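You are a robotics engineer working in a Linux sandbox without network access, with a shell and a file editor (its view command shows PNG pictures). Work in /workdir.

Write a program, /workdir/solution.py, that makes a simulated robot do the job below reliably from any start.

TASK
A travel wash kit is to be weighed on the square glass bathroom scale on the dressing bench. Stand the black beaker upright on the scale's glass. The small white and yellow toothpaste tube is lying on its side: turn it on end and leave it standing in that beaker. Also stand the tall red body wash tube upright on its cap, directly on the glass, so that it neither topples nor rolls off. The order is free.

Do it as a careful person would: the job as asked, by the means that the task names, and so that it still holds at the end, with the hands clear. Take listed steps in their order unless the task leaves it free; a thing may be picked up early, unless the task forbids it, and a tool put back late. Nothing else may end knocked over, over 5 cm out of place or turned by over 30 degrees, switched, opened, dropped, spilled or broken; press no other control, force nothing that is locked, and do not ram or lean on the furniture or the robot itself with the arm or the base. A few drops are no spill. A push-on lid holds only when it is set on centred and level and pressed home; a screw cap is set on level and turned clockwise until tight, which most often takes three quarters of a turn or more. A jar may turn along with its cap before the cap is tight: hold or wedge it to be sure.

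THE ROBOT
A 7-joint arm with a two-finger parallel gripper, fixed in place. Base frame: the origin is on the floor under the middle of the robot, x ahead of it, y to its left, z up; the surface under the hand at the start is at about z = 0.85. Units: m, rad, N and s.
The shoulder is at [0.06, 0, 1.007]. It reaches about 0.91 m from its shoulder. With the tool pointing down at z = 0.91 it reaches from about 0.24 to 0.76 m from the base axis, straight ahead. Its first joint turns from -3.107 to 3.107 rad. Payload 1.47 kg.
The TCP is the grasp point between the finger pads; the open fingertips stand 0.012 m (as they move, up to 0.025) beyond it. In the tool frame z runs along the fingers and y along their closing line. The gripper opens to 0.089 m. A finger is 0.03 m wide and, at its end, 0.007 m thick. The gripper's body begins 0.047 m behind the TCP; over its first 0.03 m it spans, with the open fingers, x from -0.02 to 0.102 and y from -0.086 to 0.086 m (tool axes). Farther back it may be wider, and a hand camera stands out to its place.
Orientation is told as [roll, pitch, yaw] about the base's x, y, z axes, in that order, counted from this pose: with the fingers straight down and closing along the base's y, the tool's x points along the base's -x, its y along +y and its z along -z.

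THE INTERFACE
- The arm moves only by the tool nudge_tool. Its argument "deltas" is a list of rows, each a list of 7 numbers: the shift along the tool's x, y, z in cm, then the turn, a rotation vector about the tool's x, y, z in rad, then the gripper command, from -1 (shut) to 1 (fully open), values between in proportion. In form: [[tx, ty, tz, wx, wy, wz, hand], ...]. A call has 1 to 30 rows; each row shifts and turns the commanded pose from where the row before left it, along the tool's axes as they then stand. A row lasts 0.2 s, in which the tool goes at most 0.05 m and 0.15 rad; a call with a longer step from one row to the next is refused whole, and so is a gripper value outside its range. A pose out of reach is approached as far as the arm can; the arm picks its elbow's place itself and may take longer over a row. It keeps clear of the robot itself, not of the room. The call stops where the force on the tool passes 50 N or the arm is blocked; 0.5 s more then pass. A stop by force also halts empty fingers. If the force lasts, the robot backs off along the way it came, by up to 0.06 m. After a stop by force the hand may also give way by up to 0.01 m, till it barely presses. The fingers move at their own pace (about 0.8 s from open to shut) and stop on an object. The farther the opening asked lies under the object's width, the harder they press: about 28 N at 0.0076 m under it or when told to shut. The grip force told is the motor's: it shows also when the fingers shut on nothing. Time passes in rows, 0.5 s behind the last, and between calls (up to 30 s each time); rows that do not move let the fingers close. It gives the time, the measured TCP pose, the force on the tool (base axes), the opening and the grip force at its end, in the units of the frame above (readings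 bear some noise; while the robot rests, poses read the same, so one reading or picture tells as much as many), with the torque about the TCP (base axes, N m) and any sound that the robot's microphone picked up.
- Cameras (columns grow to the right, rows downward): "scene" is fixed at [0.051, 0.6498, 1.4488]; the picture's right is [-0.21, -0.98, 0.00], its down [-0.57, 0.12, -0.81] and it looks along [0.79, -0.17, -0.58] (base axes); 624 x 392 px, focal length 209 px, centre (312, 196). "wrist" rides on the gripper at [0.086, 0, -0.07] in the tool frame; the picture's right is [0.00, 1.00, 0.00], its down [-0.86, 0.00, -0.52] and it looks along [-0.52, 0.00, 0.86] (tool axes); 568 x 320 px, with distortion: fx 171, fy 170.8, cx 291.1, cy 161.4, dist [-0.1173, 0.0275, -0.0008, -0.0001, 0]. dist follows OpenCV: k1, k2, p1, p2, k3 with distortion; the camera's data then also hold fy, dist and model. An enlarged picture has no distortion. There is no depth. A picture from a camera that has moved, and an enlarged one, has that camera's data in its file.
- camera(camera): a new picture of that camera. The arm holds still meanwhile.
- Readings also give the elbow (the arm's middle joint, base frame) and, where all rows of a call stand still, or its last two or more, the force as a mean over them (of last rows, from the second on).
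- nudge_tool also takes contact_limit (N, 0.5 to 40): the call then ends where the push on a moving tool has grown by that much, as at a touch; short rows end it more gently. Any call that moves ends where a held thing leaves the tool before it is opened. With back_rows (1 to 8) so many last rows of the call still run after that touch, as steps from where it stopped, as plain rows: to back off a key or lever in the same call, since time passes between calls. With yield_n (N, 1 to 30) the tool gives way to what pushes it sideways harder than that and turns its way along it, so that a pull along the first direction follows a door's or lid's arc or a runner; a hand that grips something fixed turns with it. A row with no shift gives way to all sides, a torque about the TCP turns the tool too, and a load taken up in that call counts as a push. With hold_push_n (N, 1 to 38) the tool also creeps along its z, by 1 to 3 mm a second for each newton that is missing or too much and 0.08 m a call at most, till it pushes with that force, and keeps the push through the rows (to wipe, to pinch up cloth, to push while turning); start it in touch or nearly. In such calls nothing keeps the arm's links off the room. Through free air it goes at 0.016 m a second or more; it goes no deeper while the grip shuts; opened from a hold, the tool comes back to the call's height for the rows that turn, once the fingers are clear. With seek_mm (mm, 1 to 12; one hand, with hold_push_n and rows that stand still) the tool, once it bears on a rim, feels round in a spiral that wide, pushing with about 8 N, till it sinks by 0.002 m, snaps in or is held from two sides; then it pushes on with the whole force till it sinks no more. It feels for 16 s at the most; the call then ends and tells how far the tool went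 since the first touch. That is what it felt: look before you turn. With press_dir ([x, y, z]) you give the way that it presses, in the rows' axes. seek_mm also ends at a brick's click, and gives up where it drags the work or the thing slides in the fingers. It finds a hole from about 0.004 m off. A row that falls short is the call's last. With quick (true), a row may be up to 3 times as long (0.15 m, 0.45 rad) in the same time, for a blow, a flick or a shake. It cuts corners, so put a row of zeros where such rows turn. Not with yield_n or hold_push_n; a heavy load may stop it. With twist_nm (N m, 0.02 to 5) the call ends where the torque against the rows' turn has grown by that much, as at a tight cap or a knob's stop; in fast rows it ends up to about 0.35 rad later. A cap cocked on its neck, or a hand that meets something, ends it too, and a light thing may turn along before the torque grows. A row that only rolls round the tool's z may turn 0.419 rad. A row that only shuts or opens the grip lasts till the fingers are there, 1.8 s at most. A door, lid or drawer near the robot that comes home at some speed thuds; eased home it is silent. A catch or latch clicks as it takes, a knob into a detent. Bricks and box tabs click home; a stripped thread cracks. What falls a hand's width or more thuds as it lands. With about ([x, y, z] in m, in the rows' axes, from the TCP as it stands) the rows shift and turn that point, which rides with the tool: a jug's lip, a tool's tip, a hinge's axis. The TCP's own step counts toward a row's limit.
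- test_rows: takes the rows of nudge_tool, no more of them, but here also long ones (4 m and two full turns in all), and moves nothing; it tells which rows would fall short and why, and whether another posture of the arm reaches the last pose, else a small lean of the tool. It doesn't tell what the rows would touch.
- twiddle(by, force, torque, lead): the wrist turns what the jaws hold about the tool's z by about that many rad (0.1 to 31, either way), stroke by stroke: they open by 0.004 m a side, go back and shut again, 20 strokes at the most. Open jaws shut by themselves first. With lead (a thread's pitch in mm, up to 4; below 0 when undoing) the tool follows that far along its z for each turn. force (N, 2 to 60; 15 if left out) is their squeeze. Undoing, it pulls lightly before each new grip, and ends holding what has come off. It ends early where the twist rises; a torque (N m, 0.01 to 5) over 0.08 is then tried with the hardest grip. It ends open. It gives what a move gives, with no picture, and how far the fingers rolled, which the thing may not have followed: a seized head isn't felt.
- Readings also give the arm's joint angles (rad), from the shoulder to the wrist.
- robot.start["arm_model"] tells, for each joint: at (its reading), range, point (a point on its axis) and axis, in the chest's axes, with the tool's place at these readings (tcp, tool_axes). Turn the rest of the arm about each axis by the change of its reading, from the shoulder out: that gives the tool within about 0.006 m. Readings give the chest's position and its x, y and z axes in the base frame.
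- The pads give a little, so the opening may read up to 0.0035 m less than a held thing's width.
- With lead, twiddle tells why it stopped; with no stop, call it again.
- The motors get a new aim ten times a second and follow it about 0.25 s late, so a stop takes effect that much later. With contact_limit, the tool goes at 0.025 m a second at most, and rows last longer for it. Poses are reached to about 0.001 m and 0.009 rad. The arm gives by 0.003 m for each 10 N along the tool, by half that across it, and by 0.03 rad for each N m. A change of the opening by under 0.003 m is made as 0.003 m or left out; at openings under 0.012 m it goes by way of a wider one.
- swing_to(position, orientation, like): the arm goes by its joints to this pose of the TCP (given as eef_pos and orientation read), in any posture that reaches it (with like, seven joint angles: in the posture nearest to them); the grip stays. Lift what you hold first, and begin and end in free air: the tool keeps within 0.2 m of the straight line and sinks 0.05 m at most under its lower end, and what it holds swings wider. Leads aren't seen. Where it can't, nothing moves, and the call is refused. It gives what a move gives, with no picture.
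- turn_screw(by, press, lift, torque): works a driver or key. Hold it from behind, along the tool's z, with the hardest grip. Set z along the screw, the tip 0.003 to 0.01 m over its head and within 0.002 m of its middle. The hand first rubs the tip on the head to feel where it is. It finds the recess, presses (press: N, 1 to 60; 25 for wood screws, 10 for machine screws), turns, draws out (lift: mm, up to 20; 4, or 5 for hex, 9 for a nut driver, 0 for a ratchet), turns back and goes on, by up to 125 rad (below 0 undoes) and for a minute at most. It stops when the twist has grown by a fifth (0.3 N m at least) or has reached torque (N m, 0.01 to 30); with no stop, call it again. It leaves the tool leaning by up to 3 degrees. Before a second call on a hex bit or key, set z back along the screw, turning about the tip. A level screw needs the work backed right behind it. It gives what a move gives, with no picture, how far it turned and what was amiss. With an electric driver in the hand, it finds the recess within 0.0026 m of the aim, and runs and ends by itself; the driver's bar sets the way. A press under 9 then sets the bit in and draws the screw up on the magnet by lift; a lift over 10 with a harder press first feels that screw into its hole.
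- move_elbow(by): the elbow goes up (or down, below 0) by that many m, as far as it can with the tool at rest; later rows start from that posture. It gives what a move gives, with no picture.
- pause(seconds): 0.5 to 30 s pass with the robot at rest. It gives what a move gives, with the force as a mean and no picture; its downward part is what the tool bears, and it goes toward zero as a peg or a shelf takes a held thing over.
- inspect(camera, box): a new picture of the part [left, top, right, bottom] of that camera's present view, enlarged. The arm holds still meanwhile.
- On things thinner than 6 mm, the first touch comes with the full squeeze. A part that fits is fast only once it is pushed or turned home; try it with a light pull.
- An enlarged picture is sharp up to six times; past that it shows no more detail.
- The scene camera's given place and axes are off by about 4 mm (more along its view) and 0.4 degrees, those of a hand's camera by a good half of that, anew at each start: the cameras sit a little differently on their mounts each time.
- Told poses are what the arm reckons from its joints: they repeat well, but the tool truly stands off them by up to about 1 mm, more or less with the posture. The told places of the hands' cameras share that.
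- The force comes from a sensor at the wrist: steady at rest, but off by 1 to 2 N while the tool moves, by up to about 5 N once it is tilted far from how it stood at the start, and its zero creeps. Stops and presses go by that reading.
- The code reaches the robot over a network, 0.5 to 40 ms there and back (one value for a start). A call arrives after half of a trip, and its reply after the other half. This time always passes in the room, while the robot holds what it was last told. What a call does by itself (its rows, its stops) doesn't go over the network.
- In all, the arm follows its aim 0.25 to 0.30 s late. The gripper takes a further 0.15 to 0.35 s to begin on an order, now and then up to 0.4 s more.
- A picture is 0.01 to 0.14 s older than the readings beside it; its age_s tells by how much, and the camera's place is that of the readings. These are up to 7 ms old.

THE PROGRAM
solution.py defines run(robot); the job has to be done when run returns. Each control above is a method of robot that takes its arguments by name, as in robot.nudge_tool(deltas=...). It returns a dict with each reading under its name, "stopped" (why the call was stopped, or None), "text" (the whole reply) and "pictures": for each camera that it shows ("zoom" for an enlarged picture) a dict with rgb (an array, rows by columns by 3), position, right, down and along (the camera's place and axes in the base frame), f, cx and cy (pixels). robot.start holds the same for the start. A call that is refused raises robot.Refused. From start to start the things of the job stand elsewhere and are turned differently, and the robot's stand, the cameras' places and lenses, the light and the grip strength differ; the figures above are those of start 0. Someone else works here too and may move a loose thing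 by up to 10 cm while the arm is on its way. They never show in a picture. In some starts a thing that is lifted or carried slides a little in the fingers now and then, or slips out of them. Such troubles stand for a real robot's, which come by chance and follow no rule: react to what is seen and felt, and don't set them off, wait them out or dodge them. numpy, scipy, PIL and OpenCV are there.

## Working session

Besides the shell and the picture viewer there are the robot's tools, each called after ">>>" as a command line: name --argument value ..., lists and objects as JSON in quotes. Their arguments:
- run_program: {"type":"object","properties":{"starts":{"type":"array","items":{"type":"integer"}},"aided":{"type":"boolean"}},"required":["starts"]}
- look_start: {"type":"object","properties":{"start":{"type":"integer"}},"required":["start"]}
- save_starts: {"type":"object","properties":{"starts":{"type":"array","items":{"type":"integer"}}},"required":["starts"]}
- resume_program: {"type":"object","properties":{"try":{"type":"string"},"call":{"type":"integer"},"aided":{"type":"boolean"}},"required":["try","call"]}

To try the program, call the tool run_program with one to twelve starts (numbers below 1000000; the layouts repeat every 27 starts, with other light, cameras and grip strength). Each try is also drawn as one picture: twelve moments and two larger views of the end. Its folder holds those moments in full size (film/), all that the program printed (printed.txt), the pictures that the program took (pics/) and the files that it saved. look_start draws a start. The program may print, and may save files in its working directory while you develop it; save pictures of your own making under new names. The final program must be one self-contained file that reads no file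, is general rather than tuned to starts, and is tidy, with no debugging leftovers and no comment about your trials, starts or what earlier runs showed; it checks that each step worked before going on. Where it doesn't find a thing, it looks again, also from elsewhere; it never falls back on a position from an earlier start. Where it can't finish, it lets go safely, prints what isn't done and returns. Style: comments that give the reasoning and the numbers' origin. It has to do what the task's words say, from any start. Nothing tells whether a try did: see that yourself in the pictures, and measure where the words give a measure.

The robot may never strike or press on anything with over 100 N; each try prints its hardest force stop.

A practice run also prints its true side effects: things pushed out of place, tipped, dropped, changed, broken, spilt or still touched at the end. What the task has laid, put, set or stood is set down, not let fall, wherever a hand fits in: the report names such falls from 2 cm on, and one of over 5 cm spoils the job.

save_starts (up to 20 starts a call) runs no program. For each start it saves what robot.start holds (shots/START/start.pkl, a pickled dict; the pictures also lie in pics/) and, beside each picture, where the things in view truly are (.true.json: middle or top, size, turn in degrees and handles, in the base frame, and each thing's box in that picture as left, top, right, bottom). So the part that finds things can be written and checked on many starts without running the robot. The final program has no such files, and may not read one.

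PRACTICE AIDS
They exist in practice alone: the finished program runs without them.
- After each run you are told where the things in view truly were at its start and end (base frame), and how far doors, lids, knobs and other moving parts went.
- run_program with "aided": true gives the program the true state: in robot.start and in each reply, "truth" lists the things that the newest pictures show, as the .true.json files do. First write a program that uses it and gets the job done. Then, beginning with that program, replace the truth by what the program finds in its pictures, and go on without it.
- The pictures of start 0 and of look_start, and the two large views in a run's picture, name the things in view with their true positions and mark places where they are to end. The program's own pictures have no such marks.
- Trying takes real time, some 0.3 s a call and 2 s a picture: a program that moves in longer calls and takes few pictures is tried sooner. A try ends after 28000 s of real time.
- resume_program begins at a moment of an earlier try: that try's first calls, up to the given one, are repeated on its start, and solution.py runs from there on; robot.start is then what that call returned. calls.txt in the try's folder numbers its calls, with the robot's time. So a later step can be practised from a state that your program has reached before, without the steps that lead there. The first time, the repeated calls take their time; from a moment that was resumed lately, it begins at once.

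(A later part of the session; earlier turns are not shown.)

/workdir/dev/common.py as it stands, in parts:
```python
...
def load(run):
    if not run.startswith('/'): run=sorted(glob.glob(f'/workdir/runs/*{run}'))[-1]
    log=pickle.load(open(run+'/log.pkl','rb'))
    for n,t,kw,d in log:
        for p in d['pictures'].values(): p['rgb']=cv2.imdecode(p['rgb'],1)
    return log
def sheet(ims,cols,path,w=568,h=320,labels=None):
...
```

```bash
cd /workdir && cat src/b_arm.py src/c_plan.py
```

```text
# --------------------------------------------------------------------------------------------
# The arm's geometry
# --------------------------------------------------------------------------------------------

# robot.start["arm_model"], turned back to zero readings: the joints' axes are z, y, z, y, z, y, z,
# and each lies at this offset from the one before.
LINKS = np.array([[0.06, 0, 1.007], [0, 0, 0], [0, 0, 0.293], [0.0525, 0, 0],
                  [-0.0775, 0, 0.3425], [0, 0, 0], [-0.076, 0, 0.097]])
LAST_LINK_TO_TOOL = pose(np.diag([-1.0, -1, 1]), (0, 0, 0.1498))
SHOULDER = LINKS[0]
TOOL_DOWN = pose(np.diag([-1.0, 1, -1]))    # the pose that orientations are counted from
MAST = np.array([-0.105, 0.17])             # the upright pole on the robot's stand

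# Only elbow-up postures well inside the joints' ranges are used. There the arm's own choice of
# posture stays close to the planned one. The elbow is straight at 0.4, the wrist at 0.
JOINT_LOW = np.array([-2.4, -1.2, -0.9, 0.76, -2.3, 0.35, -2.75])
JOINT_HIGH = np.array([2.4, 1.3, 0.9, 2.7, 2.3, 2.9, 2.75])

FULL_OPENING = 0.089
FINGER_HALF_WIDTH = 0.015
FINGER_THICKNESS = 0.007

# Balls that cover the links with some room to spare: (link, x, y, z in its frame, radius).
ARM_BALLS = np.array([
    [2, 0, 0, -0.10, 0.085], [3, 0, 0, 0, 0.115], [3, -0.0775, 0, 0.08, 0.09],
    [3, -0.0775, 0, 0.17, 0.075], [3, -0.0775, 0, 0.26, 0.085], [5, 0, 0, 0, 0.10],
    [5, -0.076, 0, 0, 0.07], [5, -0.076, 0, 0.06, 0.055]])


def fingertip(opening):
    """How far the fingertips stand beyond the TCP.

    They swing on 55 mm links, from 0.012 m when open to 0.025 m at the most (from the task).
    """
    sideways = 0.0355 - (FULL_OPENING - opening) / 2
    return np.sqrt(0.055 ** 2 - sideways ** 2) - 0.030


def fingertip_corners(opening):
    return np.array([[x, y * (opening / 2 + FINGER_THICKNESS), fingertip(opening)]
                     for x in (-FINGER_HALF_WIDTH, FINGER_HALF_WIDTH) for y in (-1, 1)])


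def hand_balls(opening):
    """Balls (x, y, z, radius) that cover the camera, the gripper's body and the fingers."""
    tip, side = fingertip(opening), opening / 2
    balls = [[0.088, 0, -0.072, 0.028], [0.06, 0, -0.105, 0.02], [0, 0, -0.14, 0.05]]
    for y in (-1, 1):
        balls += [[0, y * 0.02, -0.105, 0.046], [0, y * 0.03, -0.07, 0.028],
                  [0, y * (side + 0.022), tip - 0.068, 0.023],
                  [0, y * (side + 0.008), tip - 0.042, 0.017]]
        balls += [[x, y * (side + 0.004), tip - back, 0.005]
                  for x in (-0.011, 0.011) for back in (0.004, 0.018)]
    return np.array(balls)


def link_poses(joints):
    """For n postures, the poses of the seven links and of the tool (n x 8 x 4 x 4)."""
    poses, current = [], np.eye(4)
    for index in range(7):
        current = current @ shift(LINKS[index]) @ turn(Y if index % 2 else Z, joints[:, index])
        poses.append(current)
    return np.stack(poses + [current @ LAST_LINK_TO_TOOL], 1)


def azimuth(position):
    return heading(position - SHOULDER)


def solve(targets, seeds=None):
    """Postures for n tool poses by damped least squares, and which of them are usable."""
    if seeds is None:
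        seeds = np.tile([0, 0, 0, 1.7, 0, 1.3, 0], (len(targets), 1))
        seeds[:, 0] = azimuth(targets[:, :3, 3] - 0.2 * targets[:, :3, 2])
        roll = inverse(link_poses(seeds)[:, 7]) @ targets
        seeds[:, 6] = np.arctan2(roll[:, 1, 0] - roll[:, 0, 1], roll[:, 0, 0] + roll[:, 1, 1])
    joints = np.array(seeds, float)
    lever = 0.3     # weighs an error of angle against one of position
    for step in range(30):
        links = link_poses(joints)
        tool = links[:, 7]
        miss = np.hstack([targets[:, :3, 3] - tool[:, :3, 3],
                          lever * rotation_vector(targets @ inverse(tool))])
        axes = np.stack([links[:, index, :3, 1 if index % 2 else 2] for index in range(7)], 1)
        columns = np.concatenate([np.cross(axes, tool[:, None, :3, 3] - links[:, :7, :3, 3]),
                                  lever * axes], 2)
        rows = np.swapaxes(columns, 1, 2)
        # The spare freedom is spent on keeping the third joint at 0, which holds the elbow up.
        pull = np.zeros_like(joints)
        pull[:, 2] = -0.5 * joints[:, 2] * (step < 24)
        weights = np.linalg.solve(rows @ columns + 1e-4 * np.eye(6),
                                  miss[..., None] - rows @ pull[..., None])
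        change = (columns @ weights)[..., 0] + pull
        joints += change * np.minimum(1, 0.4 / (np.abs(change).max(1, keepdims=True) + 1e-9))
        joints[:, 3] = np.maximum(joints[:, 3], 0.6)
        joints[:, 6] = (joints[:, 6] + np.pi) % (2 * np.pi) - np.pi
    in_range = ((joints > JOINT_LOW) & (joints < JOINT_HIGH)).all(1)
    return joints, in_range & (np.linalg.norm(miss, axis=1) < 5e-4)


def strain(joints):
    """A cost that grows as a posture comes within 0.6 rad of the bounds."""
    room = np.minimum(joints - JOINT_LOW, JOINT_HIGH - joints)
    return (np.maximum(1 - room / 0.6, 0) ** 2).sum(-1) + 0.15 * np.abs(joints[..., 4])


def clearance(world, joints, opening, load=None):
    """For n postures, the least room round the arm, the hand and the points of what it holds."""
    links = link_poses(joints)
    hand = hand_balls(opening)
    arm = np.concatenate([apply(links[:, int(ball[0])], ball[None, 1:4]) for ball in ARM_BALLS], 1)
    centres = np.concatenate([arm, apply(links[:, 7], hand[:, :3])], 1)
    radii = np.concatenate([ARM_BALLS[:, 4], hand[:, 3]])
    if load is not None:
        centres = np.concatenate([centres, apply(links[:, 7], load)], 1)
        radii = np.concatenate([radii, np.full(len(load), 0.006)])
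    room = np.minimum(world.distance(centres), np.linalg.norm(centres[..., :2] - MAST, axis=-1) - 0.03)
    # From the wrist on, the arm could also meet its own column and shoulder.
    above = np.maximum(centres[:, 5:, 2] - SHOULDER[2], 0)
    column = np.hypot(np.linalg.norm(centres[:, 5:, :2] - SHOULDER[:2], axis=-1), above) - 0.11
    room[:, 5:] = np.minimum(room[:, 5:], column)
    return (room - radii).min(1)


# --------------------------------------------------------------------------------------------
# Planning
# --------------------------------------------------------------------------------------------

TIP_CLEARANCE = 0.003   # under the fingertips; the arm and the cameras err by about 1 mm each
CARRY_Z = GLASS_Z + 0.015   # a carried thing's lowest point: just clear of the scale's edge
STAND_OFF = 0.08        # back along the tool, from where it looks at what it is about to take


@dataclass
class Grasp:
    tool: np.ndarray    # the tool's pose in the thing's frame
    width: float        # of the thing between the fingers
    gap: float          # the opening to come in and to leave with
    cost: float


@dataclass
class Goals:
    """Poses that a thing may be set down in."""
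    poses: np.ndarray
    costs: np.ndarray
    hover: float        # how far above them it arrives
    rim: float          # the fingertips stay this far above the goal's lowest point
    final: bool         # False where it is only laid down to be taken up in a better way


@dataclass
class Plan:
    grasp: Grasp
    goals: Goals
    start: np.ndarray   # the posture at the stand-off


def standing_grasps(kind):
    """From above, leaning about the closing line as far as the reach calls for."""
    grasps = []
    for degrees in range(0, 360, 15 if kind is BEAKER else 90):
        # A tube is best pinched by its flat faces; across the crimp there is little room to spare.
        flat = kind is not BEAKER and degrees % 180 == 0
        for lean in np.array([0, 12, -12, 24, -24, 36, -36, 48]) * DEG:
            # The thing's top stays 0.015 m or more from the gripper's body.
            depth = (0.030 if flat else 0.022) - 0.012 * abs(np.sin(lean))
            wide, thick = kind.section(kind.length - depth - (0.025 if flat else 0))
            width = 2 * (thick if flat else max(wide, kind.section(kind.length)[0]))
            tool = shift((kind.length - depth) * Z) @ turn(Z, degrees * DEG) @ turn(Y, lean) @ TOOL_DOWN
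            grasps.append(Grasp(tool, width, min(width + 0.04, FULL_OPENING),
                                abs(lean) + (0 if flat or kind is BEAKER else 1.5)))
    return grasps


def lying_grasps(kind, thing, world, to_stand):
    """Across a lying thing, whose y points up.

    To stand it up, the tool takes its top end and points towards its foot by some 40 degrees:
    after the quarter turn it then points down by as much. To lay it elsewhere, any lean will do.
    """
    if to_stand:
        leans, places = (40, 50, 30, 20), (kind.hold_from,)
    else:
        leans, places = (0, 15, -15, 30, -30, 45, -45), kind.balance + np.array([-0.015, -0.04, 0.015, 0.04])
    grasps = []
    for lowest in places:
        wide = kind.section(lowest + 0.03)[0]
        gap = min(2 * wide + 0.024, FULL_OPENING)
        for camera_side in (-1, 1):
            down = pose(np.column_stack([camera_side * Z, -camera_side * X, -Y]))
            for lean in np.array(leans) * DEG:
                for roll in np.array([0, 8, -8, 16, -16]) * DEG:
                    tool = turn(Z, roll) @ turn(X, lean) @ down
                    out = turn(Z, roll)[:3, 1]
                    shut = apply(tool, fingertip_corners(2 * wide))
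                    # The fingertips reach 0.02 m past the axis, or as far as the ground allows.
                    past = 0.02
                    tool = shift((lowest - shut[:, 2].min()) * Z - ((shut @ out).min() + past) * out) @ tool
                    corners = apply(thing @ tool, np.vstack([fingertip_corners(w) for w in (2 * wide, gap)]))
                    short = max((world.ground(corners) + TIP_CLEARANCE - corners[:, 2]).max(), 0)
                    if past - short < 0.004:
                        continue
                    cost = abs(lean - 40 * DEG) if to_stand else abs(lean) + 20 * abs(lowest - places[0])
                    grasps.append(Grasp(shift(short * out) @ tool, 2 * wide, gap,
                                        cost + 4 * abs(roll) + 30 * short))
    return grasps


def glass_goals(kind, world):
    """Upright on the glass, off the display and a hand's width from the other thing."""
    steps = np.arange(-3, 4) * 0.025
    local = np.array([[x, y, 0] for x in steps for y in steps])
    off_display = box_distance(np.abs(local[:, :2] - (DISPLAY_AT, 0)) - DISPLAY_HALF) > 0.04
    spots = apply(world.scale, local[off_display])
    # The beaker belongs on the right half and the tall tube on the left, 0.13 m apart, or the
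    # other way round if that is where the tube comes from: then neither path crosses the other.
    left = world.bench[:3, 1]
    if WASH in world.things and (world.things[WASH][:3, 3] - world.scale[:3, 3]) @ left < -0.02:
        left = -left
    wished = world.scale[:3, 3] + 0.065 * left * (1 if kind is WASH else -1)
    costs = 10 * np.linalg.norm(spots - wished, axis=1)
    costs += 20 * np.maximum(0.09 - world.depth(spots), 0)      # the glass may overhang the bench
    other = world.things.get(WASH if kind is BEAKER else BEAKER)
    if other is not None and upright(other):
        costs += 40 * np.maximum(0.125 - np.linalg.norm((spots - other[:3, 3])[:, :2], axis=1), 0)
    body = spots[:, None] + kind.points() + 0.03 * Z
    costs[world.without(kind).distance(body).min(1) < 0.02] = np.inf
    best = [index for index in np.argsort(costs)[:8] if np.isfinite(costs[index])]
    return Goals(*spun(spots[best], costs[best], np.eye(4)), CARRY_Z - GLASS_Z, 0, True)


def beaker_goals(world):
    """On the beaker's floor, arriving 0.02 m above its rim."""
    spot = world.things[BEAKER][:3, 3] + BEAKER_FLOOR * Z
    rim = BEAKER.length - BEAKER_FLOOR
    return Goals(*spun(spot[None], np.zeros(1), np.eye(4)), rim + 0.02, rim, True)


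def lying_pose(kind):
    """Lying on z = 0 with its middle over the origin, its top end towards x and its y up."""
    return pose(np.column_stack([Y, Z, X]), (-kind.length / 2, 0, kind.rings[0][2]))


def spun(spots, costs, attitude):
    """Poses at these spots, in steps of 15 degrees about the vertical, and their costs."""
    turns = turn(Z, np.arange(24) * 15 * DEG) @ attitude
    return (shift(spots)[:, None] @ turns).reshape(-1, 4, 4), np.repeat(costs, len(turns))


def laying_goals(kind, world):
    """Lying on a free part of the bench or the glass, with the top end towards the robot."""
    middle = (inverse(world.bench) @ world.scale)[1, 3]
    local = [[depth, middle + left, 0] for depth in (0.11, 0.15, 0.19)
             for left in np.arange(-12, 13) * 0.04]
    spots = apply(world.bench, np.array(local))
    spots[:, 2] = world.ground(spots)
    poses, _ = spun(spots, np.zeros(len(spots)), lying_pose(kind))
    # The thing, with 0.03 m round it for the fingers, lies all on one level and clear of the rest.
    outline = np.array([[x, 0, z] for x in np.array([-1, 0, 1]) * (kind.radius + 0.03)
                        for z in np.linspace(-0.02, kind.length + 0.03, 7)])
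    points = apply(poses, outline)
    ground = world.ground(points)
    points[..., 2] = ground + 0.03
    free = ((np.ptp(ground, axis=1) == 0) & (world.depth(points).min(1) > 0.02)
            & (world.without(kind).distance(points).min(1) > 0.012))
    # It is stood up most easily when it lies askew to the arm, its top end some 0.55 m out.
    top = apply(poses, 2 * kind.middle)[:, 0]
    outward = np.sum(poses[:, :3, 2] * level(azimuth(top)), 1)
    reach = np.linalg.norm((top - SHOULDER)[:, :2], axis=1)
    costs = (1.5 * np.abs(outward + 0.7) + 5 * np.abs(reach - 0.55)
             + 2 * np.linalg.norm(top - world.things[kind][:3, 3], axis=1))
    best = [index for index in np.argsort(costs) if free[index] and outward[index] < 0.3][:150]
    return Goals(poses[best], costs[best], 0.03, 0, False)


def reachable(world, tools, opening, seeds=None):
    """Postures for these tool poses, and their costs: infinite where they can't be had."""
    joints, usable = solve(tools, seeds)
    usable &= clearance(world, joints, opening) > 0
    return joints, np.where(usable, strain(joints), np.inf)


def lift_of(kind, thing):
    """How far a thing is first raised straight up."""
    return max(CARRY_Z - apply(thing, kind.points())[:, 2].min(), 0.012)


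def carry_path(world, kind, held, start, end, opening):
    """Tool poses from one posture to another with a thing held, and a cost; None if blocked.

    The tool turns as the joints would turn it, which keeps the wrist inside its range. The thing
    goes straight over the bench and as low as the way allows, so that a slip is a short fall.
    """
    part = np.linspace(0, 1, 25)
    seeds = start + part[:, None] * (end - start)
    tools = link_poses(seeds)[:, 7]
    load = apply(held, kind.points(heights=np.linspace(0, kind.length, 6)))
    middle = apply(tools @ held, kind.middle)[:, 0]
    lowest = apply(tools, load)[..., 2].min(1)
    track = middle[0] + part[:, None] * (middle[-1] - middle[0])
    away = np.minimum(1, np.minimum(part, 1 - part) / 0.17)
    span = np.linalg.norm((middle[-1] - middle[0])[:2])
    inward = np.clip(0.12 - world.depth(track), 0, 0.3 * span) * away   # away from the bench's edge
    track += inward[:, None] * world.bench[:3, 0]
    for extra, climb in ((0, 0.85), (0, 0.5), (0.025, 0.5), (0.06, 0.3), (0.11, 0.17), (0.2, 0.17)):
        height = lowest[0] + (lowest[-1] - lowest[0]) * np.minimum(part / climb, 1) + extra * away
        track[:, 2] = middle[:, 2] + height - lowest
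        path = shift(track - middle) @ tools
        joints, usable = solve(path, seeds)
        smooth = np.abs(np.diff(joints, axis=0)).max() < 0.4
        if usable[1:].all() and smooth and clearance(world, joints, opening, load)[1:].min() > 0:
            return path, 8 * extra + 0.1 * np.abs(end - start).sum()
    return None


def fingertip_room(kind, grasp, held, goal_poses, rim):
    """How far the tool may go on below where the thing should touch down."""
    corners = apply(goal_poses @ inverse(held), fingertip_corners(grasp.width))
    bottom = apply(goal_poses, kind.points())[..., 2].min(-1)
    return corners[..., 2].min(-1) - (bottom + rim + TIP_CLEARANCE)


def setting_tools(kind, grasp, held, goal_poses, rim):
    """The tool's poses for these goals, raised if the fingertips would come too low."""
    short = np.maximum(-fingertip_room(kind, grasp, held, goal_poses, rim), 0)
    return shift(short[..., None] * Z) @ goal_poses @ inverse(held)


def plan_set_down(world, kind, grasp, held, start, goals, tries=4):
    """The best (cost, carry path, goal) for a held thing from this posture on, or None."""
    if not len(goals.poses):
        return None
    tools = setting_tools(kind, grasp, held, goals.poses, goals.rim)
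    _, costs = reachable(world, tools, grasp.gap)
    good = np.flatnonzero(np.isfinite(costs))
    if not len(good):
        return None
    above, cost_above = reachable(world, shift(goals.hover * Z) @ tools[good], grasp.width)
    _, cost_leaving = reachable(world, leaving(tools[good]), grasp.gap, above)
    costs = goals.costs[good] + (costs[good] + cost_above + cost_leaving) / 2
    order = np.argsort(costs + 0.1 * np.abs(above - start).sum(1))
    options = []
    for index in order[:tries]:
        if np.isfinite(costs[index]):
            carry = carry_path(world, kind, held, start, above[index], grasp.width)
            if carry is not None:
                options.append((costs[index] + carry[1], carry[0], goals.poses[good[index]]))
                if carry[1] < 0.6:
                    break
    return min(options, key=lambda option: option[0], default=None)


def leaving(tools):
    """Where the hand draws back to, until the fingertips are clear of what they held."""
    return tools @ shift(-0.075 * Z)


def plan_with(world, kind, grasps, goals):
    """The cheapest grasp that can be reached and from which one of the goals can be reached."""
    if not grasps:
        return None
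    thing, rest = world.things[kind], world.without(kind)
    tools = thing @ np.array([grasp.tool for grasp in grasps])
    gap = max(grasp.gap for grasp in grasps)
    at, cost_at = reachable(rest, tools, gap)
    before, cost_before = reachable(rest, tools @ shift(-STAND_OFF * Z), gap, at)
    lifted, cost_lifted = reachable(rest, shift(lift_of(kind, thing) * Z) @ tools, gap, at)
    costs = np.array([grasp.cost for grasp in grasps]) + (cost_at + cost_before + cost_lifted) / 2
    best, best_cost, found = None, np.inf, 0
    for index in np.argsort(costs)[:16]:
        if costs[index] >= best_cost or found == 3:
            break
        grasp = grasps[index]
        option = plan_set_down(rest, kind, grasp, inverse(grasp.tool), lifted[index], goals)
        if option is not None:
            found += 1
            if costs[index] + option[0] < best_cost:
                best, best_cost = Plan(grasp, goals, before[index]), costs[index] + option[0]
    return best


def plan_move(world, kind):
    """How to bring a thing to its place or, failing that, to where it can be taken up better."""
    thing = world.things[kind]
    goals = beaker_goals(world) if kind is PASTE else glass_goals(kind, world)
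    if upright(thing):
        plan = plan_with(world, kind, standing_grasps(kind), goals)
    else:
        plan = (plan_with(world, kind, lying_grasps(kind, thing, world, True), goals)
                or plan_with(world, kind, lying_grasps(kind, thing, world, False),
                             laying_goals(kind, world)))
    if plan is None:
        raise Setback(f"no clear way to move the {kind.name}")
    return plan


def plan_travel(world, start, end, opening):
    """Postures that take the empty hand from one posture to another without a touch."""
    def raised(joints, angle):
        return joints - angle * np.eye(7)[1]

    def folded(joints):
        return np.array([joints[0], -0.3, 0, 1.5, 0, 1.7, joints[6]])

    routes = [[]] + [[raised(start, first), raised(end, second)]
                     for first, second in ((0, 0.25), (0.25, 0), (0.25, 0.25), (0.5, 0.5))]
    routes += [[raised(start, angle), folded(start), folded(end), raised(end, angle)]
               for angle in (0, 0.25)]
    best, best_room = None, 0
    for route in routes:
        stops = [start] + route + [end]
        joints = np.vstack([np.linspace(a, b, 30) for a, b in zip(stops, stops[1:])])
        # 0.04 m of room is wanted; less only close to the two ends, where the hand is near its work.
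        tcp = link_poses(joints)[:, 7, :3, 3]
        from_ends = np.minimum(*(np.linalg.norm(tcp - tcp[index], axis=1) for index in (0, -1)))
        room = clearance(world, joints, opening)
        room += np.maximum(0.04 - min(room[0], room[-1]) - 0.3 * from_ends, 0)
        if room.min() > best_room:
            best, best_room = stops, room.min()
        if best_room > 0.038:
            break
    if best is None or best_room < 0.015:
        raise Setback("no clear way for the arm")
    return best
```

```bash
cd /workdir && cat src/d_view.py src/f_hand.py src/g_job.py
```

```text
# --------------------------------------------------------------------------------------------
# Pictures
# --------------------------------------------------------------------------------------------

class View:
    """A picture from the hand's camera, with the hand's pose and opening at the time."""

    def __init__(self, picture, tool, opening):
        self.rgb = np.asarray(picture["rgb"])
        self.size = np.array(self.rgb.shape[1::-1])
        self.position = np.asarray(picture["position"], float)
        self.axes = np.array([picture["right"], picture["down"], picture["along"]], float)
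        self.focal = np.array([picture["f"], picture.get("fy", picture["f"])], float)
        self.centre = np.array([picture["cx"], picture["cy"]], float)
        self.distortion = np.array(picture.get("dist", np.zeros(5)), float)
        self.tool, self.opening = tool, opening

    def project(self, points):
        """Pixels of these points; what lies behind or far beside the camera lands well outside."""
        local = (points - self.position) @ self.axes.T
        flat = local[..., :2] / np.maximum(local[..., 2:], 1e-3)
        flat = flat * np.minimum(1, 4 / (np.linalg.norm(flat, axis=-1, keepdims=True) + 1e-9))
        k1, k2, p1, p2, k3 = self.distortion
        x, y = flat[..., 0], flat[..., 1]
        r2 = x * x + y * y
        radial = 1 + r2 * (k1 + r2 * (k2 + r2 * k3))
        bent = np.stack([x * radial + 2 * p1 * x * y + p2 * (r2 + 2 * x * x),
                         y * radial + p1 * (r2 + 2 * y * y) + 2 * p2 * x * y], -1)
        return bent * self.focal + self.centre

    def on_level(self, pixels, height):
        """Where the rays through these pixels meet a level plane (far away if they don't)."""
        matrix = np.array([[self.focal[0], 0, self.centre[0]], [0, self.focal[1], self.centre[1]], [0, 0, 1]])
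        flat = cv2.undistortPointsIter(np.asarray(pixels, float).reshape(-1, 1, 2), matrix, self.distortion,
                                       None, None, (cv2.TERM_CRITERIA_COUNT, 25, 0))[:, 0]
        rays = np.column_stack([flat, np.ones(len(flat))]) @ self.axes
        return self.position + rays * ((self.position[2] - height) / np.maximum(-rays[:, 2:], 1e-3))

    def contains(self, pixels, border=1):
        return ((pixels >= border) & (pixels <= self.size - 1 - border)).all(-1)

    def box_round(self, points, margin):
        """The part of the picture that shows these points with a margin (m), or None."""
        corners = np.array([[x, y, z] for x in (-1, 1) for y in (-1, 1) for z in (-1, 1)]) * margin * 0.75
        pixels = self.project((points[:, None] + corners).reshape(-1, 3))
        middle = (pixels.min(0) + pixels.max(0)) / 2
        half = np.maximum(np.ptp(pixels, axis=0) / 2, self.size / 12)   # six times at the most
        low, high = np.maximum(middle - half, 0), np.minimum(middle + half, self.size)
        return [int(v) for v in (*low, *high)] if (high - low > 20).all() else None


# --------------------------------------------------------------------------------------------
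# Driving the robot
# --------------------------------------------------------------------------------------------

SHUT = 0.0
# Metres a row (0.2 s): in free air, with a thing in the hand or close by, and feeling for a touch.
BRISK, GENTLE, CREEP = 0.03, 0.015, 0.0012


class Hand:
    """The robot's controls in terms of poses, and its latest readings."""

    def __init__(self, robot):
        self.robot = robot
        self.reading = robot.start
        self.asked_opening = FULL_OPENING
        self.lens = View(robot.start["pictures"]["wrist"], self.tool, self.opening)

    @property
    def tool(self):
        rotation = Rotation.from_euler("xyz", self.reading["orientation"]).as_matrix()
        return pose(rotation, self.reading["eef_pos"]) @ TOOL_DOWN

    @property
    def joints(self):
        return np.array(self.reading["joint angles"], float)

    @property
    def opening(self):
        return float(self.reading["opening"])

    def rows(self, rows, **limits):
        """Runs rows of six numbers at the present grip; gives the reason if they were stopped."""
        grip = float(np.clip(2 * self.asked_opening / FULL_OPENING - 1, -1, 1))
        for first in range(0, len(rows), 30):
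            deltas = [[*map(float, row), grip] for row in rows[first:first + 30]]
            self.reading = self.robot.nudge_tool(deltas=deltas, **limits)
            if self.reading["stopped"]:
                return self.reading["stopped"]
        return None

    def set_opening(self, opening):
        if abs(opening - self.asked_opening) > 0.002:
            self.asked_opening = opening
            self.rows(np.zeros((1, 6)))

    def glide(self, path, pace, **limits):
        """Moves the tool through these poses in straight lines; gives the reason of a stop."""
        rows, here = [], self.tool
        for target in path:
            distance, angle = apart(here, target)
            count = int(max(distance / pace, angle / (0.02 + 4 * pace))) + 1
            spin = rotation_vector(inverse(here) @ target) / count
            advance = (target[:3, 3] - here[:3, 3]) / count
            for _ in range(count):
                rows.append([*(100 * here[:3, :3].T @ advance), *spin])
                here = shift(advance) @ here @ pose(Rotation.from_rotvec(spin).as_matrix())
        return self.rows(rows, **limits)

    def swing(self, joints):
        """Goes to a posture, in legs short enough for the arm to keep to the checked line."""
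        start = self.joints
        legs = int((np.abs(joints - start) / (0.8, 0.6, 0.8, 0.9, 1.2, 1.2, 2.5)).max()) + 1
        for stop in np.linspace(start, joints, legs + 1)[1:]:
            tool = link_poses(stop[None])[0, 7]
            orientation = Rotation.from_matrix((tool @ TOOL_DOWN)[:3, :3]).as_euler("xyz")
            try:
                self.reading = self.robot.swing_to(position=tool[:3, 3].tolist(),
                                                   orientation=orientation.tolist(), like=stop.tolist())
            except self.robot.Refused as refusal:
                raise Setback(f"the arm refused a swing: {refusal}") from refusal
            if self.reading["stopped"]:
                raise Setback(f"a swing was stopped: {self.reading['stopped']}")

    def look(self):
        picture = self.robot.camera(camera="wrist")["pictures"]["wrist"]
        self.lens = View(picture, self.tool, self.opening)
        return self.lens

    def look_closely(self, points, margin):
        """An enlarged picture of these points, or None if they are out of view."""
        # The camera rides on the tool, so its last picture tells where they will appear.
        box = self.lens.box_round(apply(self.lens.tool @ inverse(self.tool), points), margin)
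        if box is None:
            return None
        picture = self.robot.inspect(camera="wrist", box=box)["pictures"]["zoom"]
        return View(picture, self.tool, self.opening)


# --------------------------------------------------------------------------------------------
# The job
# --------------------------------------------------------------------------------------------

ROUNDS = 14         # three moves if all goes well; the rest is for setbacks
TOUCH = 4.0         # N; the force reading wanders by up to 2 N while the tool moves


def lookout(direction, reach=0.45, height=1.27, lean=15 * DEG):
    """A posture from which the camera sees the working space over some 90 degrees."""
    position = SHOULDER * (1, 1, 0) + reach * level(direction) + height * Z
    tool = shift(position) @ turn(Z, direction + np.pi) @ turn(Y, lean) @ TOOL_DOWN
    return solve(tool[None])[0][0]


class Job:
    def __init__(self, robot):
        self.hand = Hand(robot)
        self.world = World()
        self.eyes = Eyes(self.hand, self.world)

    def travel(self, joints):
        route = plan_travel(self.world, self.hand.joints, joints, self.hand.opening)
        for stop in route[1:]:
            self.hand.swing(stop)

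    def glide(self, target, pace, **limits):
        stopped = self.hand.glide([target], pace, **limits)
        if stopped:
            raise Setback(stopped)

    # ---- looking ----

    def survey(self):
        self.hand.set_opening(FULL_OPENING)
        if self.world.scale is None:
            for direction in (-0.6, 0.3, 1.2):
                self.travel(lookout(direction))
                self.eyes.search()
        else:
            self.travel(lookout(azimuth(self.world.scale[:3, 3])))
            self.eyes.search()

    def is_done(self, kind):
        thing = self.world.things.get(kind)
        if thing is None or not upright(thing):
            return False
        if kind is PASTE:
            beaker = self.world.things.get(BEAKER)
            return beaker is not None and np.linalg.norm((thing - beaker)[:2, 3]) < 0.03
        return self.world.inside_glass(thing[None, :3, 3])[0] > 0.04

    # ---- moving one thing ----

    def close_in(self, kind):
        """Brings the open fingers round a thing, following it if it has been moved."""
        for _ in range(4):
            plan = plan_move(self.world, kind)
            expected = self.world.things[kind]
            self.hand.set_opening(plan.grasp.gap)
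            self.travel(plan.start)
            thing = self.eyes.track(kind)
            distance, angle = apart(expected, thing)
            if distance > 0.012 or angle > 10 * DEG:
                continue
            tool = thing @ plan.grasp.tool
            stand_off = tool @ shift(-STAND_OFF * Z)
            self.glide(stand_off, GENTLE)
            stopped = self.hand.glide([tool], 0.005, contact_limit=TOUCH + 2)
            if not stopped and self.eyes.still_there(kind):
                return plan
            print(f"The {kind.name} is not between the fingers; looking again.")
            self.glide(stand_off, GENTLE)
            self.eyes.track(kind)
        raise Setback(f"could not get the fingers round the {kind.name}")

    def check_hold(self, kind, grasp, stopped=None):
        """Raises a setback if the thing has left the fingers or the move was stopped."""
        if self.hand.opening < max(grasp.width - 0.016, 0.003):
            raise Setback(f"the {kind.name} is not in the fingers")
        if stopped:
            raise Setback(f"carrying the {kind.name}: {stopped}")

    def move(self, kind):
        plan = self.close_in(kind)
        grasp, goals = plan.grasp, plan.goals
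        thing = self.world.things.pop(kind)
        self.hand.set_opening(SHUT)
        self.check_hold(kind, grasp)
        stopped = self.hand.glide([shift(lift_of(kind, thing) * Z) @ self.hand.tool], 0.008)
        self.check_hold(kind, grasp, stopped)
        held = self.eyes.in_hand(kind, inverse(grasp.tool))
        option = plan_set_down(self.world, kind, grasp, held, self.hand.joints, goals, tries=12)
        if option is None:
            raise Setback(f"no clear way on with the {kind.name}")
        _, path, goal = option
        self.check_hold(kind, grasp, self.hand.glide(path[1:], GENTLE))
        held = self.eyes.in_hand(kind, held)
        if kind is PASTE and goals.final:
            goal = pose(goal[:3, :3], self.eyes.track(BEAKER)[:3, 3] + BEAKER_FLOOR * Z)
        tool = setting_tools(kind, grasp, held, goal, goals.rim)
        room = max(fingertip_room(kind, grasp, held, goal, goals.rim), 0)
        self.check_hold(kind, grasp, self.hand.glide([shift(goals.hover * Z) @ tool], GENTLE))
        stopped = self.hand.glide([shift(0.007 * Z) @ tool], 0.005, contact_limit=TOUCH)
        if not stopped:
            stopped = self.hand.glide([shift(-min(room, 0.01) * Z) @ tool], CREEP, contact_limit=TOUCH)
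        self.check_hold(kind, grasp)
        self.eyes.in_hand(kind, held)
        print(f"set down {kind.name}", round(self.hand.tool[2, 3] - tool[2, 3], 4), room, stopped)
        self.world.things[kind] = goal
        self.hand.set_opening(grasp.gap)
        self.glide(leaving(self.hand.tool), GENTLE)

    def run(self):
        for _ in range(ROUNDS):
            try:
                self.survey()
                left = [kind for kind in KINDS if not self.is_done(kind)]
                if not left:
                    print("Done.")
                    return
                self.move(left[0])
            except Setback as setback:
                print(f"Setback: {setback}.")
                self.hand.set_opening(FULL_OPENING)
                self.hand.glide([shift(0.08 * Z) @ self.hand.tool], GENTLE)


def run(robot):
    Job(robot).run()
```

```bash
cd /workdir && cat dev/build.py dev/aided_eyes.py dev/logger.py dev/common.py dev/plan_test.py
```

```text
import sys,os
os.chdir('/workdir')
mode=sys.argv[1]
rd=lambda p:open(p).read()
parts=[rd(f'src/{n}.py') for n in['a_geometry','b_arm','c_plan','d_view']]
if mode=='aided':
    sys.path.insert(0,'dev');a=sys.argv;sys.argv=a[:1]
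    import plan_test as P
    P.EDGE[21]=.294
    E=[(P.start(i)['eef_pos'],float(P.bench_of(i)),float(P.EDGE[i])) for i in range(27)]
    parts.append(rd('dev/aided_eyes.py').replace('__EDGES__',repr(E)))
else: parts.append(rd('src/e_vision.py'))
parts+=[rd('src/f_hand.py'),rd('src/g_job.py')]
if mode!='final': parts.append(rd('dev/logger.py'))
open('solution.py','w').write(''.join(parts))
compile(''.join(parts),'solution.py','exec')
EDGES=__EDGES__
class Eyes:
    def __init__(s,hand,world): s.hand,s.world=hand,world
    def pose_of(s,kind):
        T=s.hand.robot.truth;t=T.get(kind.name)
        if t is None: return None
        c=np.array(t['centre']);y=t['yaw']*DEG
        if kind is PASTE:
            if t['tilt']>45:
                return shift([c[0],c[1],t['foot_top_z'][0]-.008])
            return shift([c[0]+.004*np.cos(y),c[1]+.004*np.sin(y),c[2]-.014])@turn(Z,y+np.pi)@lying_pose(kind)
        if t['tilt']>30: raise RuntimeError('toppled '+kind.name)
        return shift([c[0],c[1],t['foot_top_z'][0]-(.008 if kind is WASH else 0)])@turn(Z,y)
    def search(s):
        s.hand.robot.tag='survey'
        v=s.hand.look();w=s.world;T=s.hand.robot.truth
        b=T['bathroom scale'];w.scale=shift([*b['centre'][:2],GLASS_Z])@turn(Z,b['yaw']*DEG-np.pi/2)
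        if w.bench is None:
            e=min(EDGES,key=lambda e:np.linalg.norm(np.array(e[0])-s.hand.robot.start['eef_pos']))
            w.bench=turn(Z,e[1])@shift([e[2],0,.85])
        for k in KINDS:
            p=s.pose_of(k)
            if p is None: continue
            w.things[k]=p
            if v.contains(v.project(apply(p,k.middle)),25)[0]:
                s.hand.robot.tag='surveyzoom '+k.name
                s.hand.look_closely(apply(p,k.points()),.03)
    def track(s,k):
        s.hand.robot.tag='trackfull '+k.name;s.hand.look()
        s.hand.robot.tag='track '+k.name
        s.hand.look_closely(apply(s.world.things[k],k.points()),.025)
        p=s.pose_of(k)
        if k is BEAKER: p[:3,:3]=s.world.things[k][:3,:3]
        s.world.things[k]=p;return p
    def still_there(s,k):
        s.hand.robot.tag='between '+k.name
        s.hand.look_closely(apply(s.world.things[k],k.points()),.015)
        return np.linalg.norm(s.pose_of(k)[:3,3]-s.world.things[k][:3,3])<.008
    def in_hand(s,k,held):
        s.hand.robot.tag='held '+k.name
        s.hand.look_closely(apply(s.hand.tool@held,k.points()),.02)
        t=s.hand.robot.truth[k.name]
        mid=k.middle+(0 if k is BEAKER else .004)*Z
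        print('  held',k.name,'off(mm)',np.round(1000*(t['centre']-apply(s.hand.tool@held,mid)[0])),'tilt',t['tilt'],'op',s.hand.opening)
        return held


# ---- development only ----
import pickle as _pk, time as _time, traceback as _tb
_run=run
class _Log:
    def __init__(s,r):
        s.r=r;s.start=r.start;s.Refused=r.Refused;s.log=[];s.truth={};s.tag='start';s.n=0
        s.note('start',{},r.start)
    def note(s,name,kw,rep):
        for t in rep.get('truth',[]) or []: s.truth[t['name']]=t
        d={k:v for k,v in rep.items() if k not in('text','pictures','truth')}
        d['pictures']={c:{k:(cv2.imencode('.png',v)[1] if k=='rgb' else v) for k,v in p.items()} for c,p in rep.get('pictures',{}).items()}
        d['truth']={t['name']:t for t in rep.get('truth',[]) or []}
        s.log.append((name,s.tag,kw,d))
        txt=rep.get('text','')
        for line in txt.split('\n'):
            if any(w in line for w in('leant','sound','heard','short','stopped')): print('   [%d %s t=%s] %s'%(s.n,name,rep.get('t'),line[:150]))
    def __getattr__(s,name):
        def call(**kw):
            s.n+=1
            rep=getattr(s.r,name)(**kw);s.note(name,kw,rep);return rep
        return call
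def run(robot):
    np.set_printoptions(precision=3,suppress=True,linewidth=160)
    L=_Log(robot);t0=_time.time()
    try: _run(L)
    except Exception: print(_tb.format_exc()[-600:])
    _pk.dump(L.log,open('log.pkl','wb'))
    print('real %.0fs'%(_time.time()-t0))
    print('\n'.join(['.'*100]*0))
import pickle, json, numpy as np, cv2
from scipy.spatial.transform import Rotation as Rot
def start(i): return pickle.load(open(f'/workdir/shots/{i}/start.pkl','rb'))
def truth(i):
    th={}
    for c in ['scene','wrist']:
        for t in json.load(open(f'/workdir/shots/{i}/pics/000_{c}.true.json'))['things']: th.setdefault(t['name'],t)
    return th
import glob
def load(run):
    if not run.startswith('/'): run=sorted(glob.glob(f'/workdir/runs/*{run}'))[-1]
    log=pickle.load(open(run+'/log.pkl','rb'))
    for n,t,kw,d in log:
        for p in d['pictures'].values(): p['rgb']=cv2.imdecode(p['rgb'],1)
    return log
def sheet(ims,cols,path,w=568,h=320,labels=None):
    out=[]
    for i,im in enumerate(ims):
        c=np.zeros((h,w,3),np.uint8);s=min(w/im.shape[1],h/im.shape[0])
        im=cv2.resize(im,(int(im.shape[1]*s),int(im.shape[0]*s)),interpolation=cv2.INTER_AREA)
        if im.ndim==2: im=np.dstack([im]*3)
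        c[:im.shape[0],:im.shape[1]]=im[:,:,::-1]
        if labels: cv2.putText(c,labels[i],(3,14),0,.45,(0,0,0),3);cv2.putText(c,labels[i],(3,14),0,.45,(0,255,255),1)
        out.append(c)
    while len(out)%cols: out.append(np.zeros((h,w,3),np.uint8))
    cv2.imwrite(path,np.vstack([np.hstack(out[r:r+cols]) for r in range(0,len(out),cols)]))
import sys,time
from common import *
src=''.join(open(f'/workdir/src/{n}.py').read() for n in ['a_geometry','b_arm','c_plan'])
exec(src)
np.set_printoptions(precision=2,suppress=True,linewidth=150)
# bench frames per layout: normal heading (deg), distance of the edge
def bench_of(i):
    a={6:0,12:0,24:0,26:0,19:90}.get(i,45)*DEG
    return a
def true_pose(kind,t):
    c=np.array(t['centre']);y=t['yaw']*DEG
    if kind is PASTE:
        return shift([c[0]+.004*np.cos(y),c[1]+.004*np.sin(y),c[2]-.014])@turn(Z,y+np.pi)@lying_pose(kind)
    return shift([c[0],c[1],t['foot_top_z'][0]-(.008 if kind is WASH else 0)])@turn(Z,y)
def world_of(i):
    th=truth(i);w=World()
    a=bench_of(i)
    d=EDGE[i]
    w.bench=turn(Z,a)@shift([d,0,.85])
    s=th['bathroom scale'];w.scale=shift([*s['centre'][:2],GLASS_Z])@turn(Z,s['yaw']*DEG-np.pi/2)
    for k in KINDS:w.things[k]=true_pose(k,th[k.name])
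    return w
EDGE={}
for i in range(27):
    c=start(i)['pictures']['scene'];a=bench_of(i);th=truth(i)
    s=np.array(th['bathroom scale']['centre']);l=s@level(a+np.pi/2)
    ds=np.arange(.15,.45,.002);ls=l+np.arange(-.6,.5,.01)
    P=ds[:,None,None]*level(a)+ls[None,:,None]*level(a+np.pi/2)+.85*Z-c['position']
    z=np.maximum(P@c['along'],.01);u=c['cx']+c['f']*(P@c['right'])/z;v=c['cy']+c['f']*(P@c['down'])/z
    g=cv2.remap(c['rgb'],u.astype('f4'),v.astype('f4'),1).astype(float).mean(2)
    EDGE[i]=ds[2:-2][np.argmax(np.clip(g[4:]-g[:-4],-30,30).sum(1))]
EDGE[21]=.294
if __name__=='__main__':
  for i in (map(int,sys.argv[1:]) if sys.argv[1:] else range(27)):
    w=world_of(i);out=f'{i} edge {EDGE[i]:.3f} depths {[round(float(w.depth(apply(w.things[k],k.middle))[0]),2) for k in KINDS]}';t0=time.time()
    todo=list(KINDS)
    for step in range(6):
        if not todo:break
        k=todo[0]
        try: p=plan_move(w,k)
        except Setback as e: out+=f' | {e}';todo.pop(0);continue
        tool=w.things[k]@p.grasp.tool
        q,_=solve((shift(lift_of(k,w.things[k])*Z)@tool)[None],p.start[None])
        c,path,goal=plan_set_down(w.without(k),k,p.grasp,inverse(p.grasp.tool),q[0],p.goals)
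        out+=f' | {k.name[:4]}{"" if p.goals.final else " RELAY"} lean {np.degrees(np.arccos(-tool[2,2])):.0f} g{p.grasp.cost:.1f} s{strain(q[0]):.1f} c{c:.1f}'
        w.things[k]=goal
        if p.goals.final: todo.pop(0)
    print(out,'%.0fs'%(time.time()-t0),flush=True)
```

```bash
cd /workdir/dev && cat > t2.py <<'E'
from common import *
import sys
log=load(sys.argv[1])
ims=[];lab=[]
for i,(n,t,kw,d) in enumerate(log):
    if n in('camera','inspect'):
        for c,p in d['pictures'].items():
            ims.append(p['rgb']);lab.append(f'{i} {t} {p["rgb"].shape[:2]}')
print(len(ims))
a=int(sys.argv[2]);b=int(sys.argv[3])
sheet(ims[a:b],4,'/workdir/v/a.png',480,270,lab[a:b])
for i,(n,t,kw,d) in enumerate(log[:12]): print(i,n,t,list(d['pictures']), {k:v for k,v in kw.items() if k!='deltas'})
print({k:v for k,v in log[5][3].items() if k not in('pictures','truth')})
E
python t2.py start37 0 24
```

```text
52
0 start start ['scene', 'wrist'] {}
1 swing_to start [] {'position': [0.4923319576824138, 0.07529141863854541, 1.2347379305925696], 'orientation': [0.11698353755441593, 0.05952137533477453, -1.86589449719399], 'like': [0.1645000000000001, -0.10487333221760536, 0.006999999999999989, 1.4071487479929523, 0.0009999999999999796, 1.708121217119975, -1.1005]}
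2 swing_to start [] {'position': [0.4314010267093552, -0.25408911302776593, 1.27], 'orientation': [0.0, 0.26179938779914935, 2.541592653589793], 'like': [-0.6, -0.1307466644352107, -2.2880366614314452e-17, 1.3712974959859046, -4.0848416184010777e-17, 1.63924243423995, 0.0]}
3 camera survey ['wrist'] {'camera': 'wrist'}
4 inspect surveyzoom beaker ['zoom'] {'camera': 'wrist', 'box': [104, 52, 199, 108]}
5 swing_to surveyzoom beaker [] {'position': [0.5049075322305296, -0.0671847447666119, 1.2696987117033436], 'orientation': [-0.0005354560879771153, 0.2601914896380446, 2.9891539892779564], 'like': [-0.14049999999999996, -0.12987333221760528, -0.008000000000000007, 1.370648747992952, -0.0015000000000000592, 1.640621217119975, 0.003500000000000222]}
6 swing_to surveyzoom beaker [] {'position': [0.4899014201065228, 0.13298409299760283, 1.27], 'orientation': [0.0, 0.26179938779914935, -2.8415926535897933], 'like': [0.3000000000000001, -0.13074666443521052, -1.3497835326612616e-17, 1.3712974959859043, -1.1855820937830624e-16, 1.63924243423995, 4.440892098500626e-16]}
7 camera survey ['wrist'] {'camera': 'wrist'}
8 inspect surveyzoom beaker ['zoom'] {'camera': 'wrist', 'box': [343, 21, 438, 85]}
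9 inspect surveyzoom toothpaste tube ['zoom'] {'camera': 'wrist', 'box': [402, 18, 497, 87]}
10 inspect surveyzoom body wash tube ['zoom'] {'camera': 'wrist', 'box': [39, 158, 167, 226]}
11 swing_to surveyzoom body wash tube [] {'position': [0.39019170502969247, 0.30582212947194853, 1.2697692502909188], 'orientation': [0.000601206018957523, 0.26069526949395727, -2.393001007325036], 'like': [0.7455, -0.12987333221760516, 0.001500000000000052, 1.370648747992952, 1.4780487024280215e-17, 1.640121217119975, -0.0015]}
{'stopped': None, 't': 6.0, 'eef_pos': [0.5052, -0.065, 1.27], 'orientation': [0.004, 0.258, 2.992], 'wrist_force': [-0.2, 0.5, -0.1], 'moment': [-0.06, -0.03, -0.02], 'opening': 0.0887, 'finger_force': 0.1, 'joint angles': [-0.164, -0.127, 0.019, 1.365, -0.002, 1.644, 0.005], 'elbow': [0.0749, -0.0011, 1.3039], 'chest position': [-0.0001, 0.0, 1.007], 'chest axes': [[1.0, 0.0001, 0.0], [-0.0001, 1.0, 0.0], [0.0, 0.0, 1.0]]}
```

View /workdir/v/a.png

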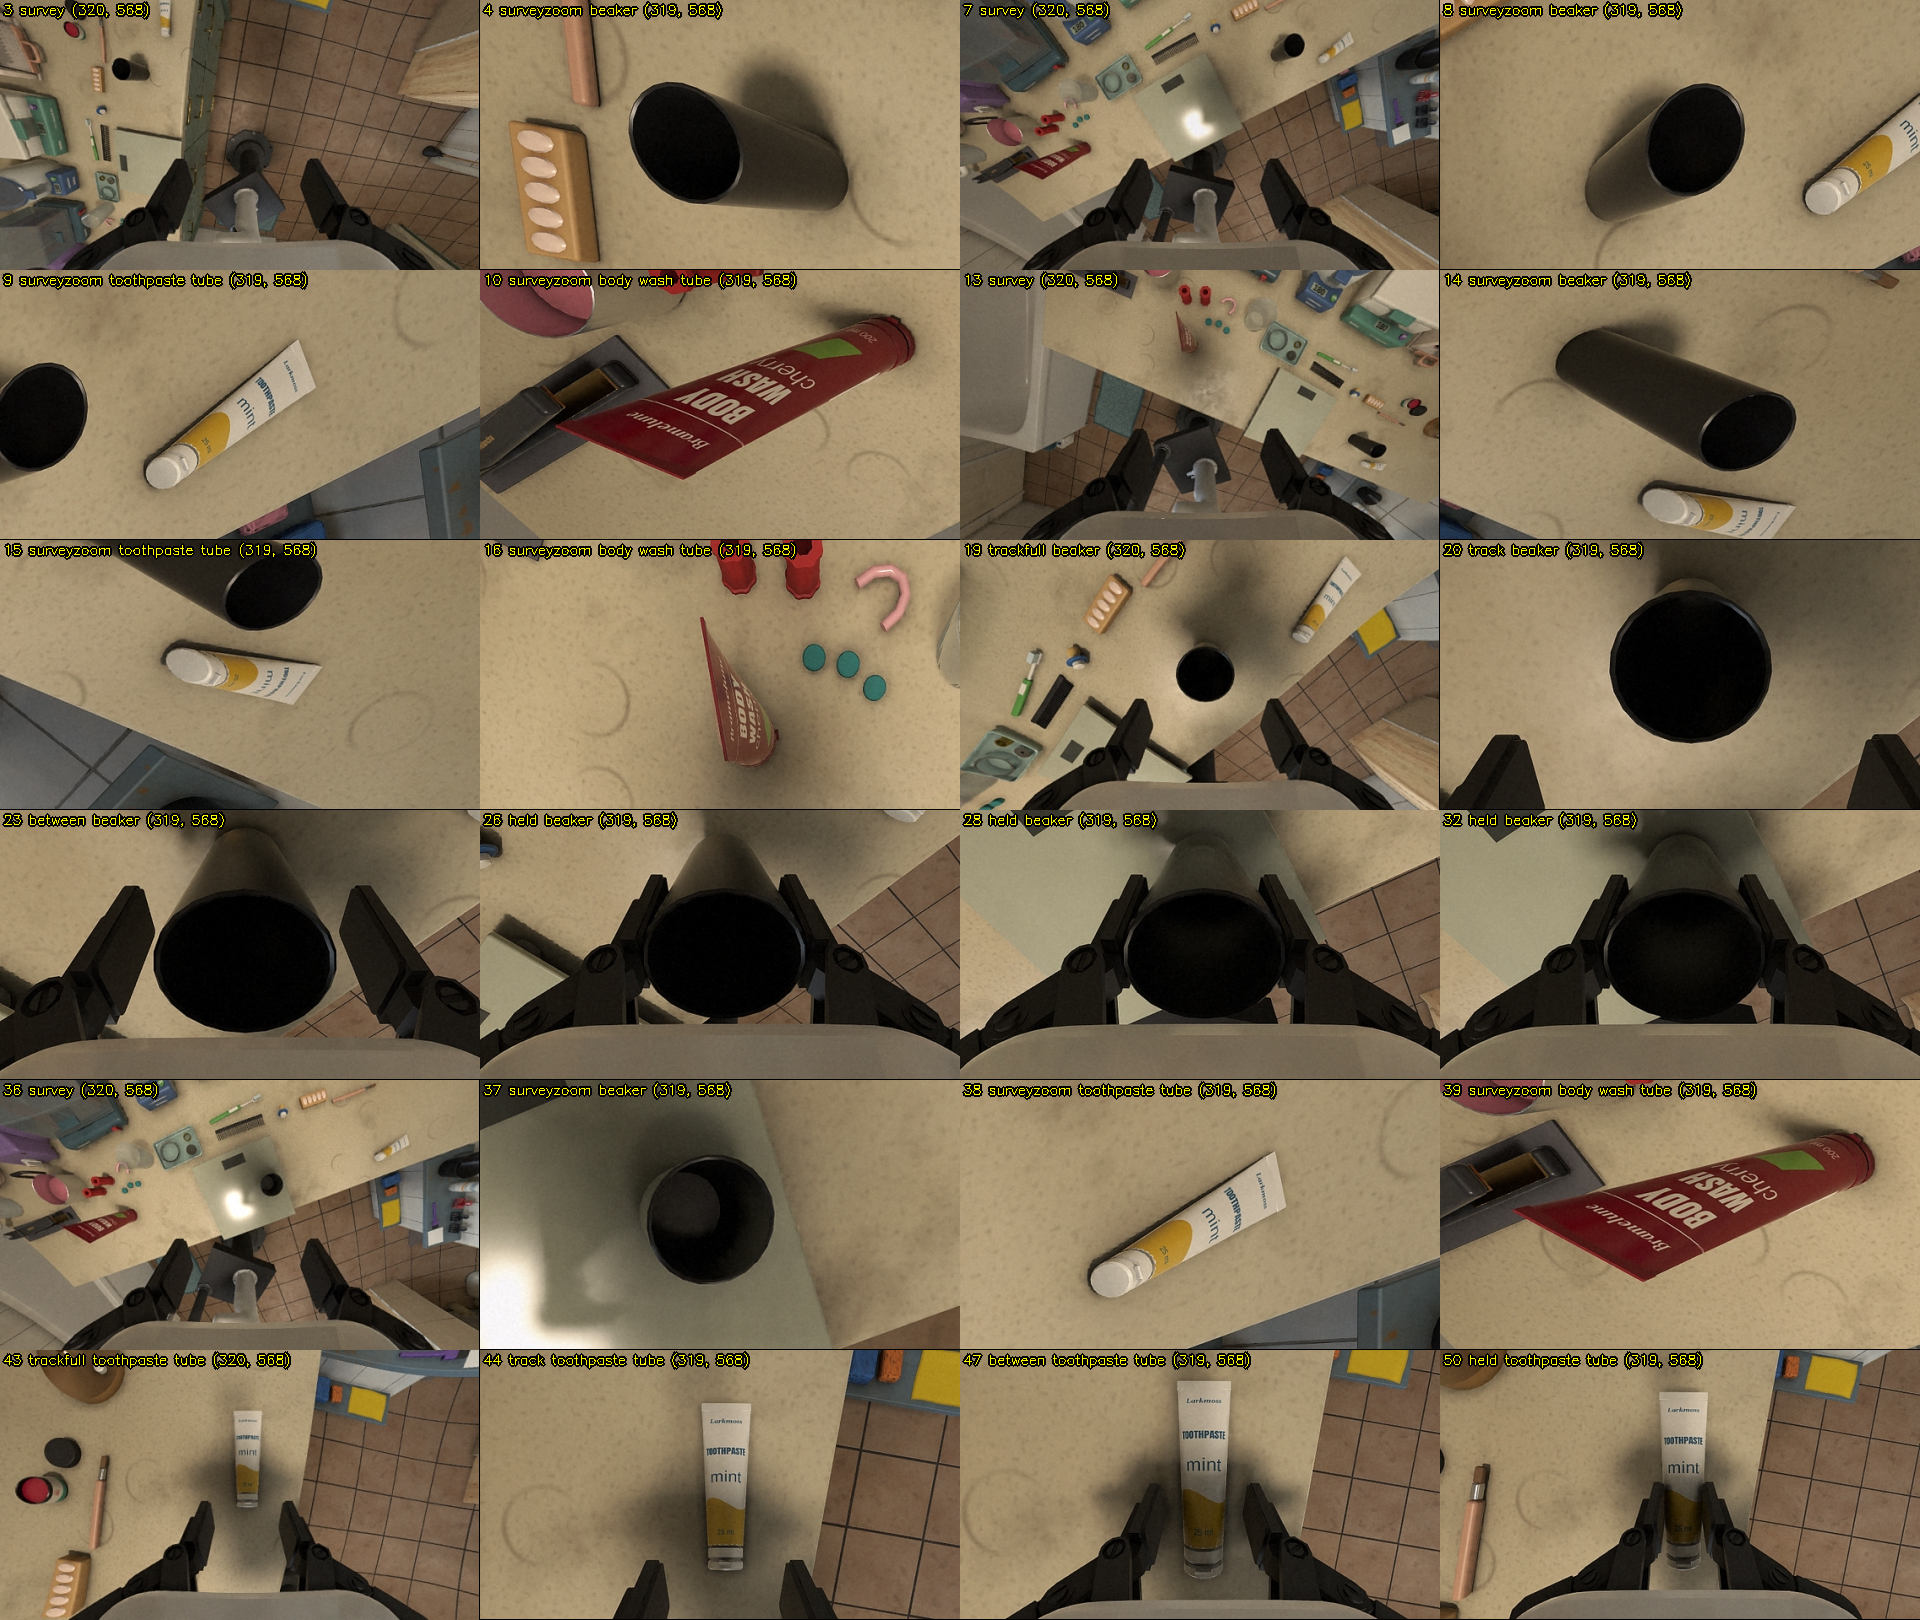

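```bash
cd /workdir/dev && sed -i '/^for i,(n,t,kw,d) in enumerate(log\[:12\])/d;/^print({k:v/d' t2.py && python t2.py start37 24 52
```

```text
52
```

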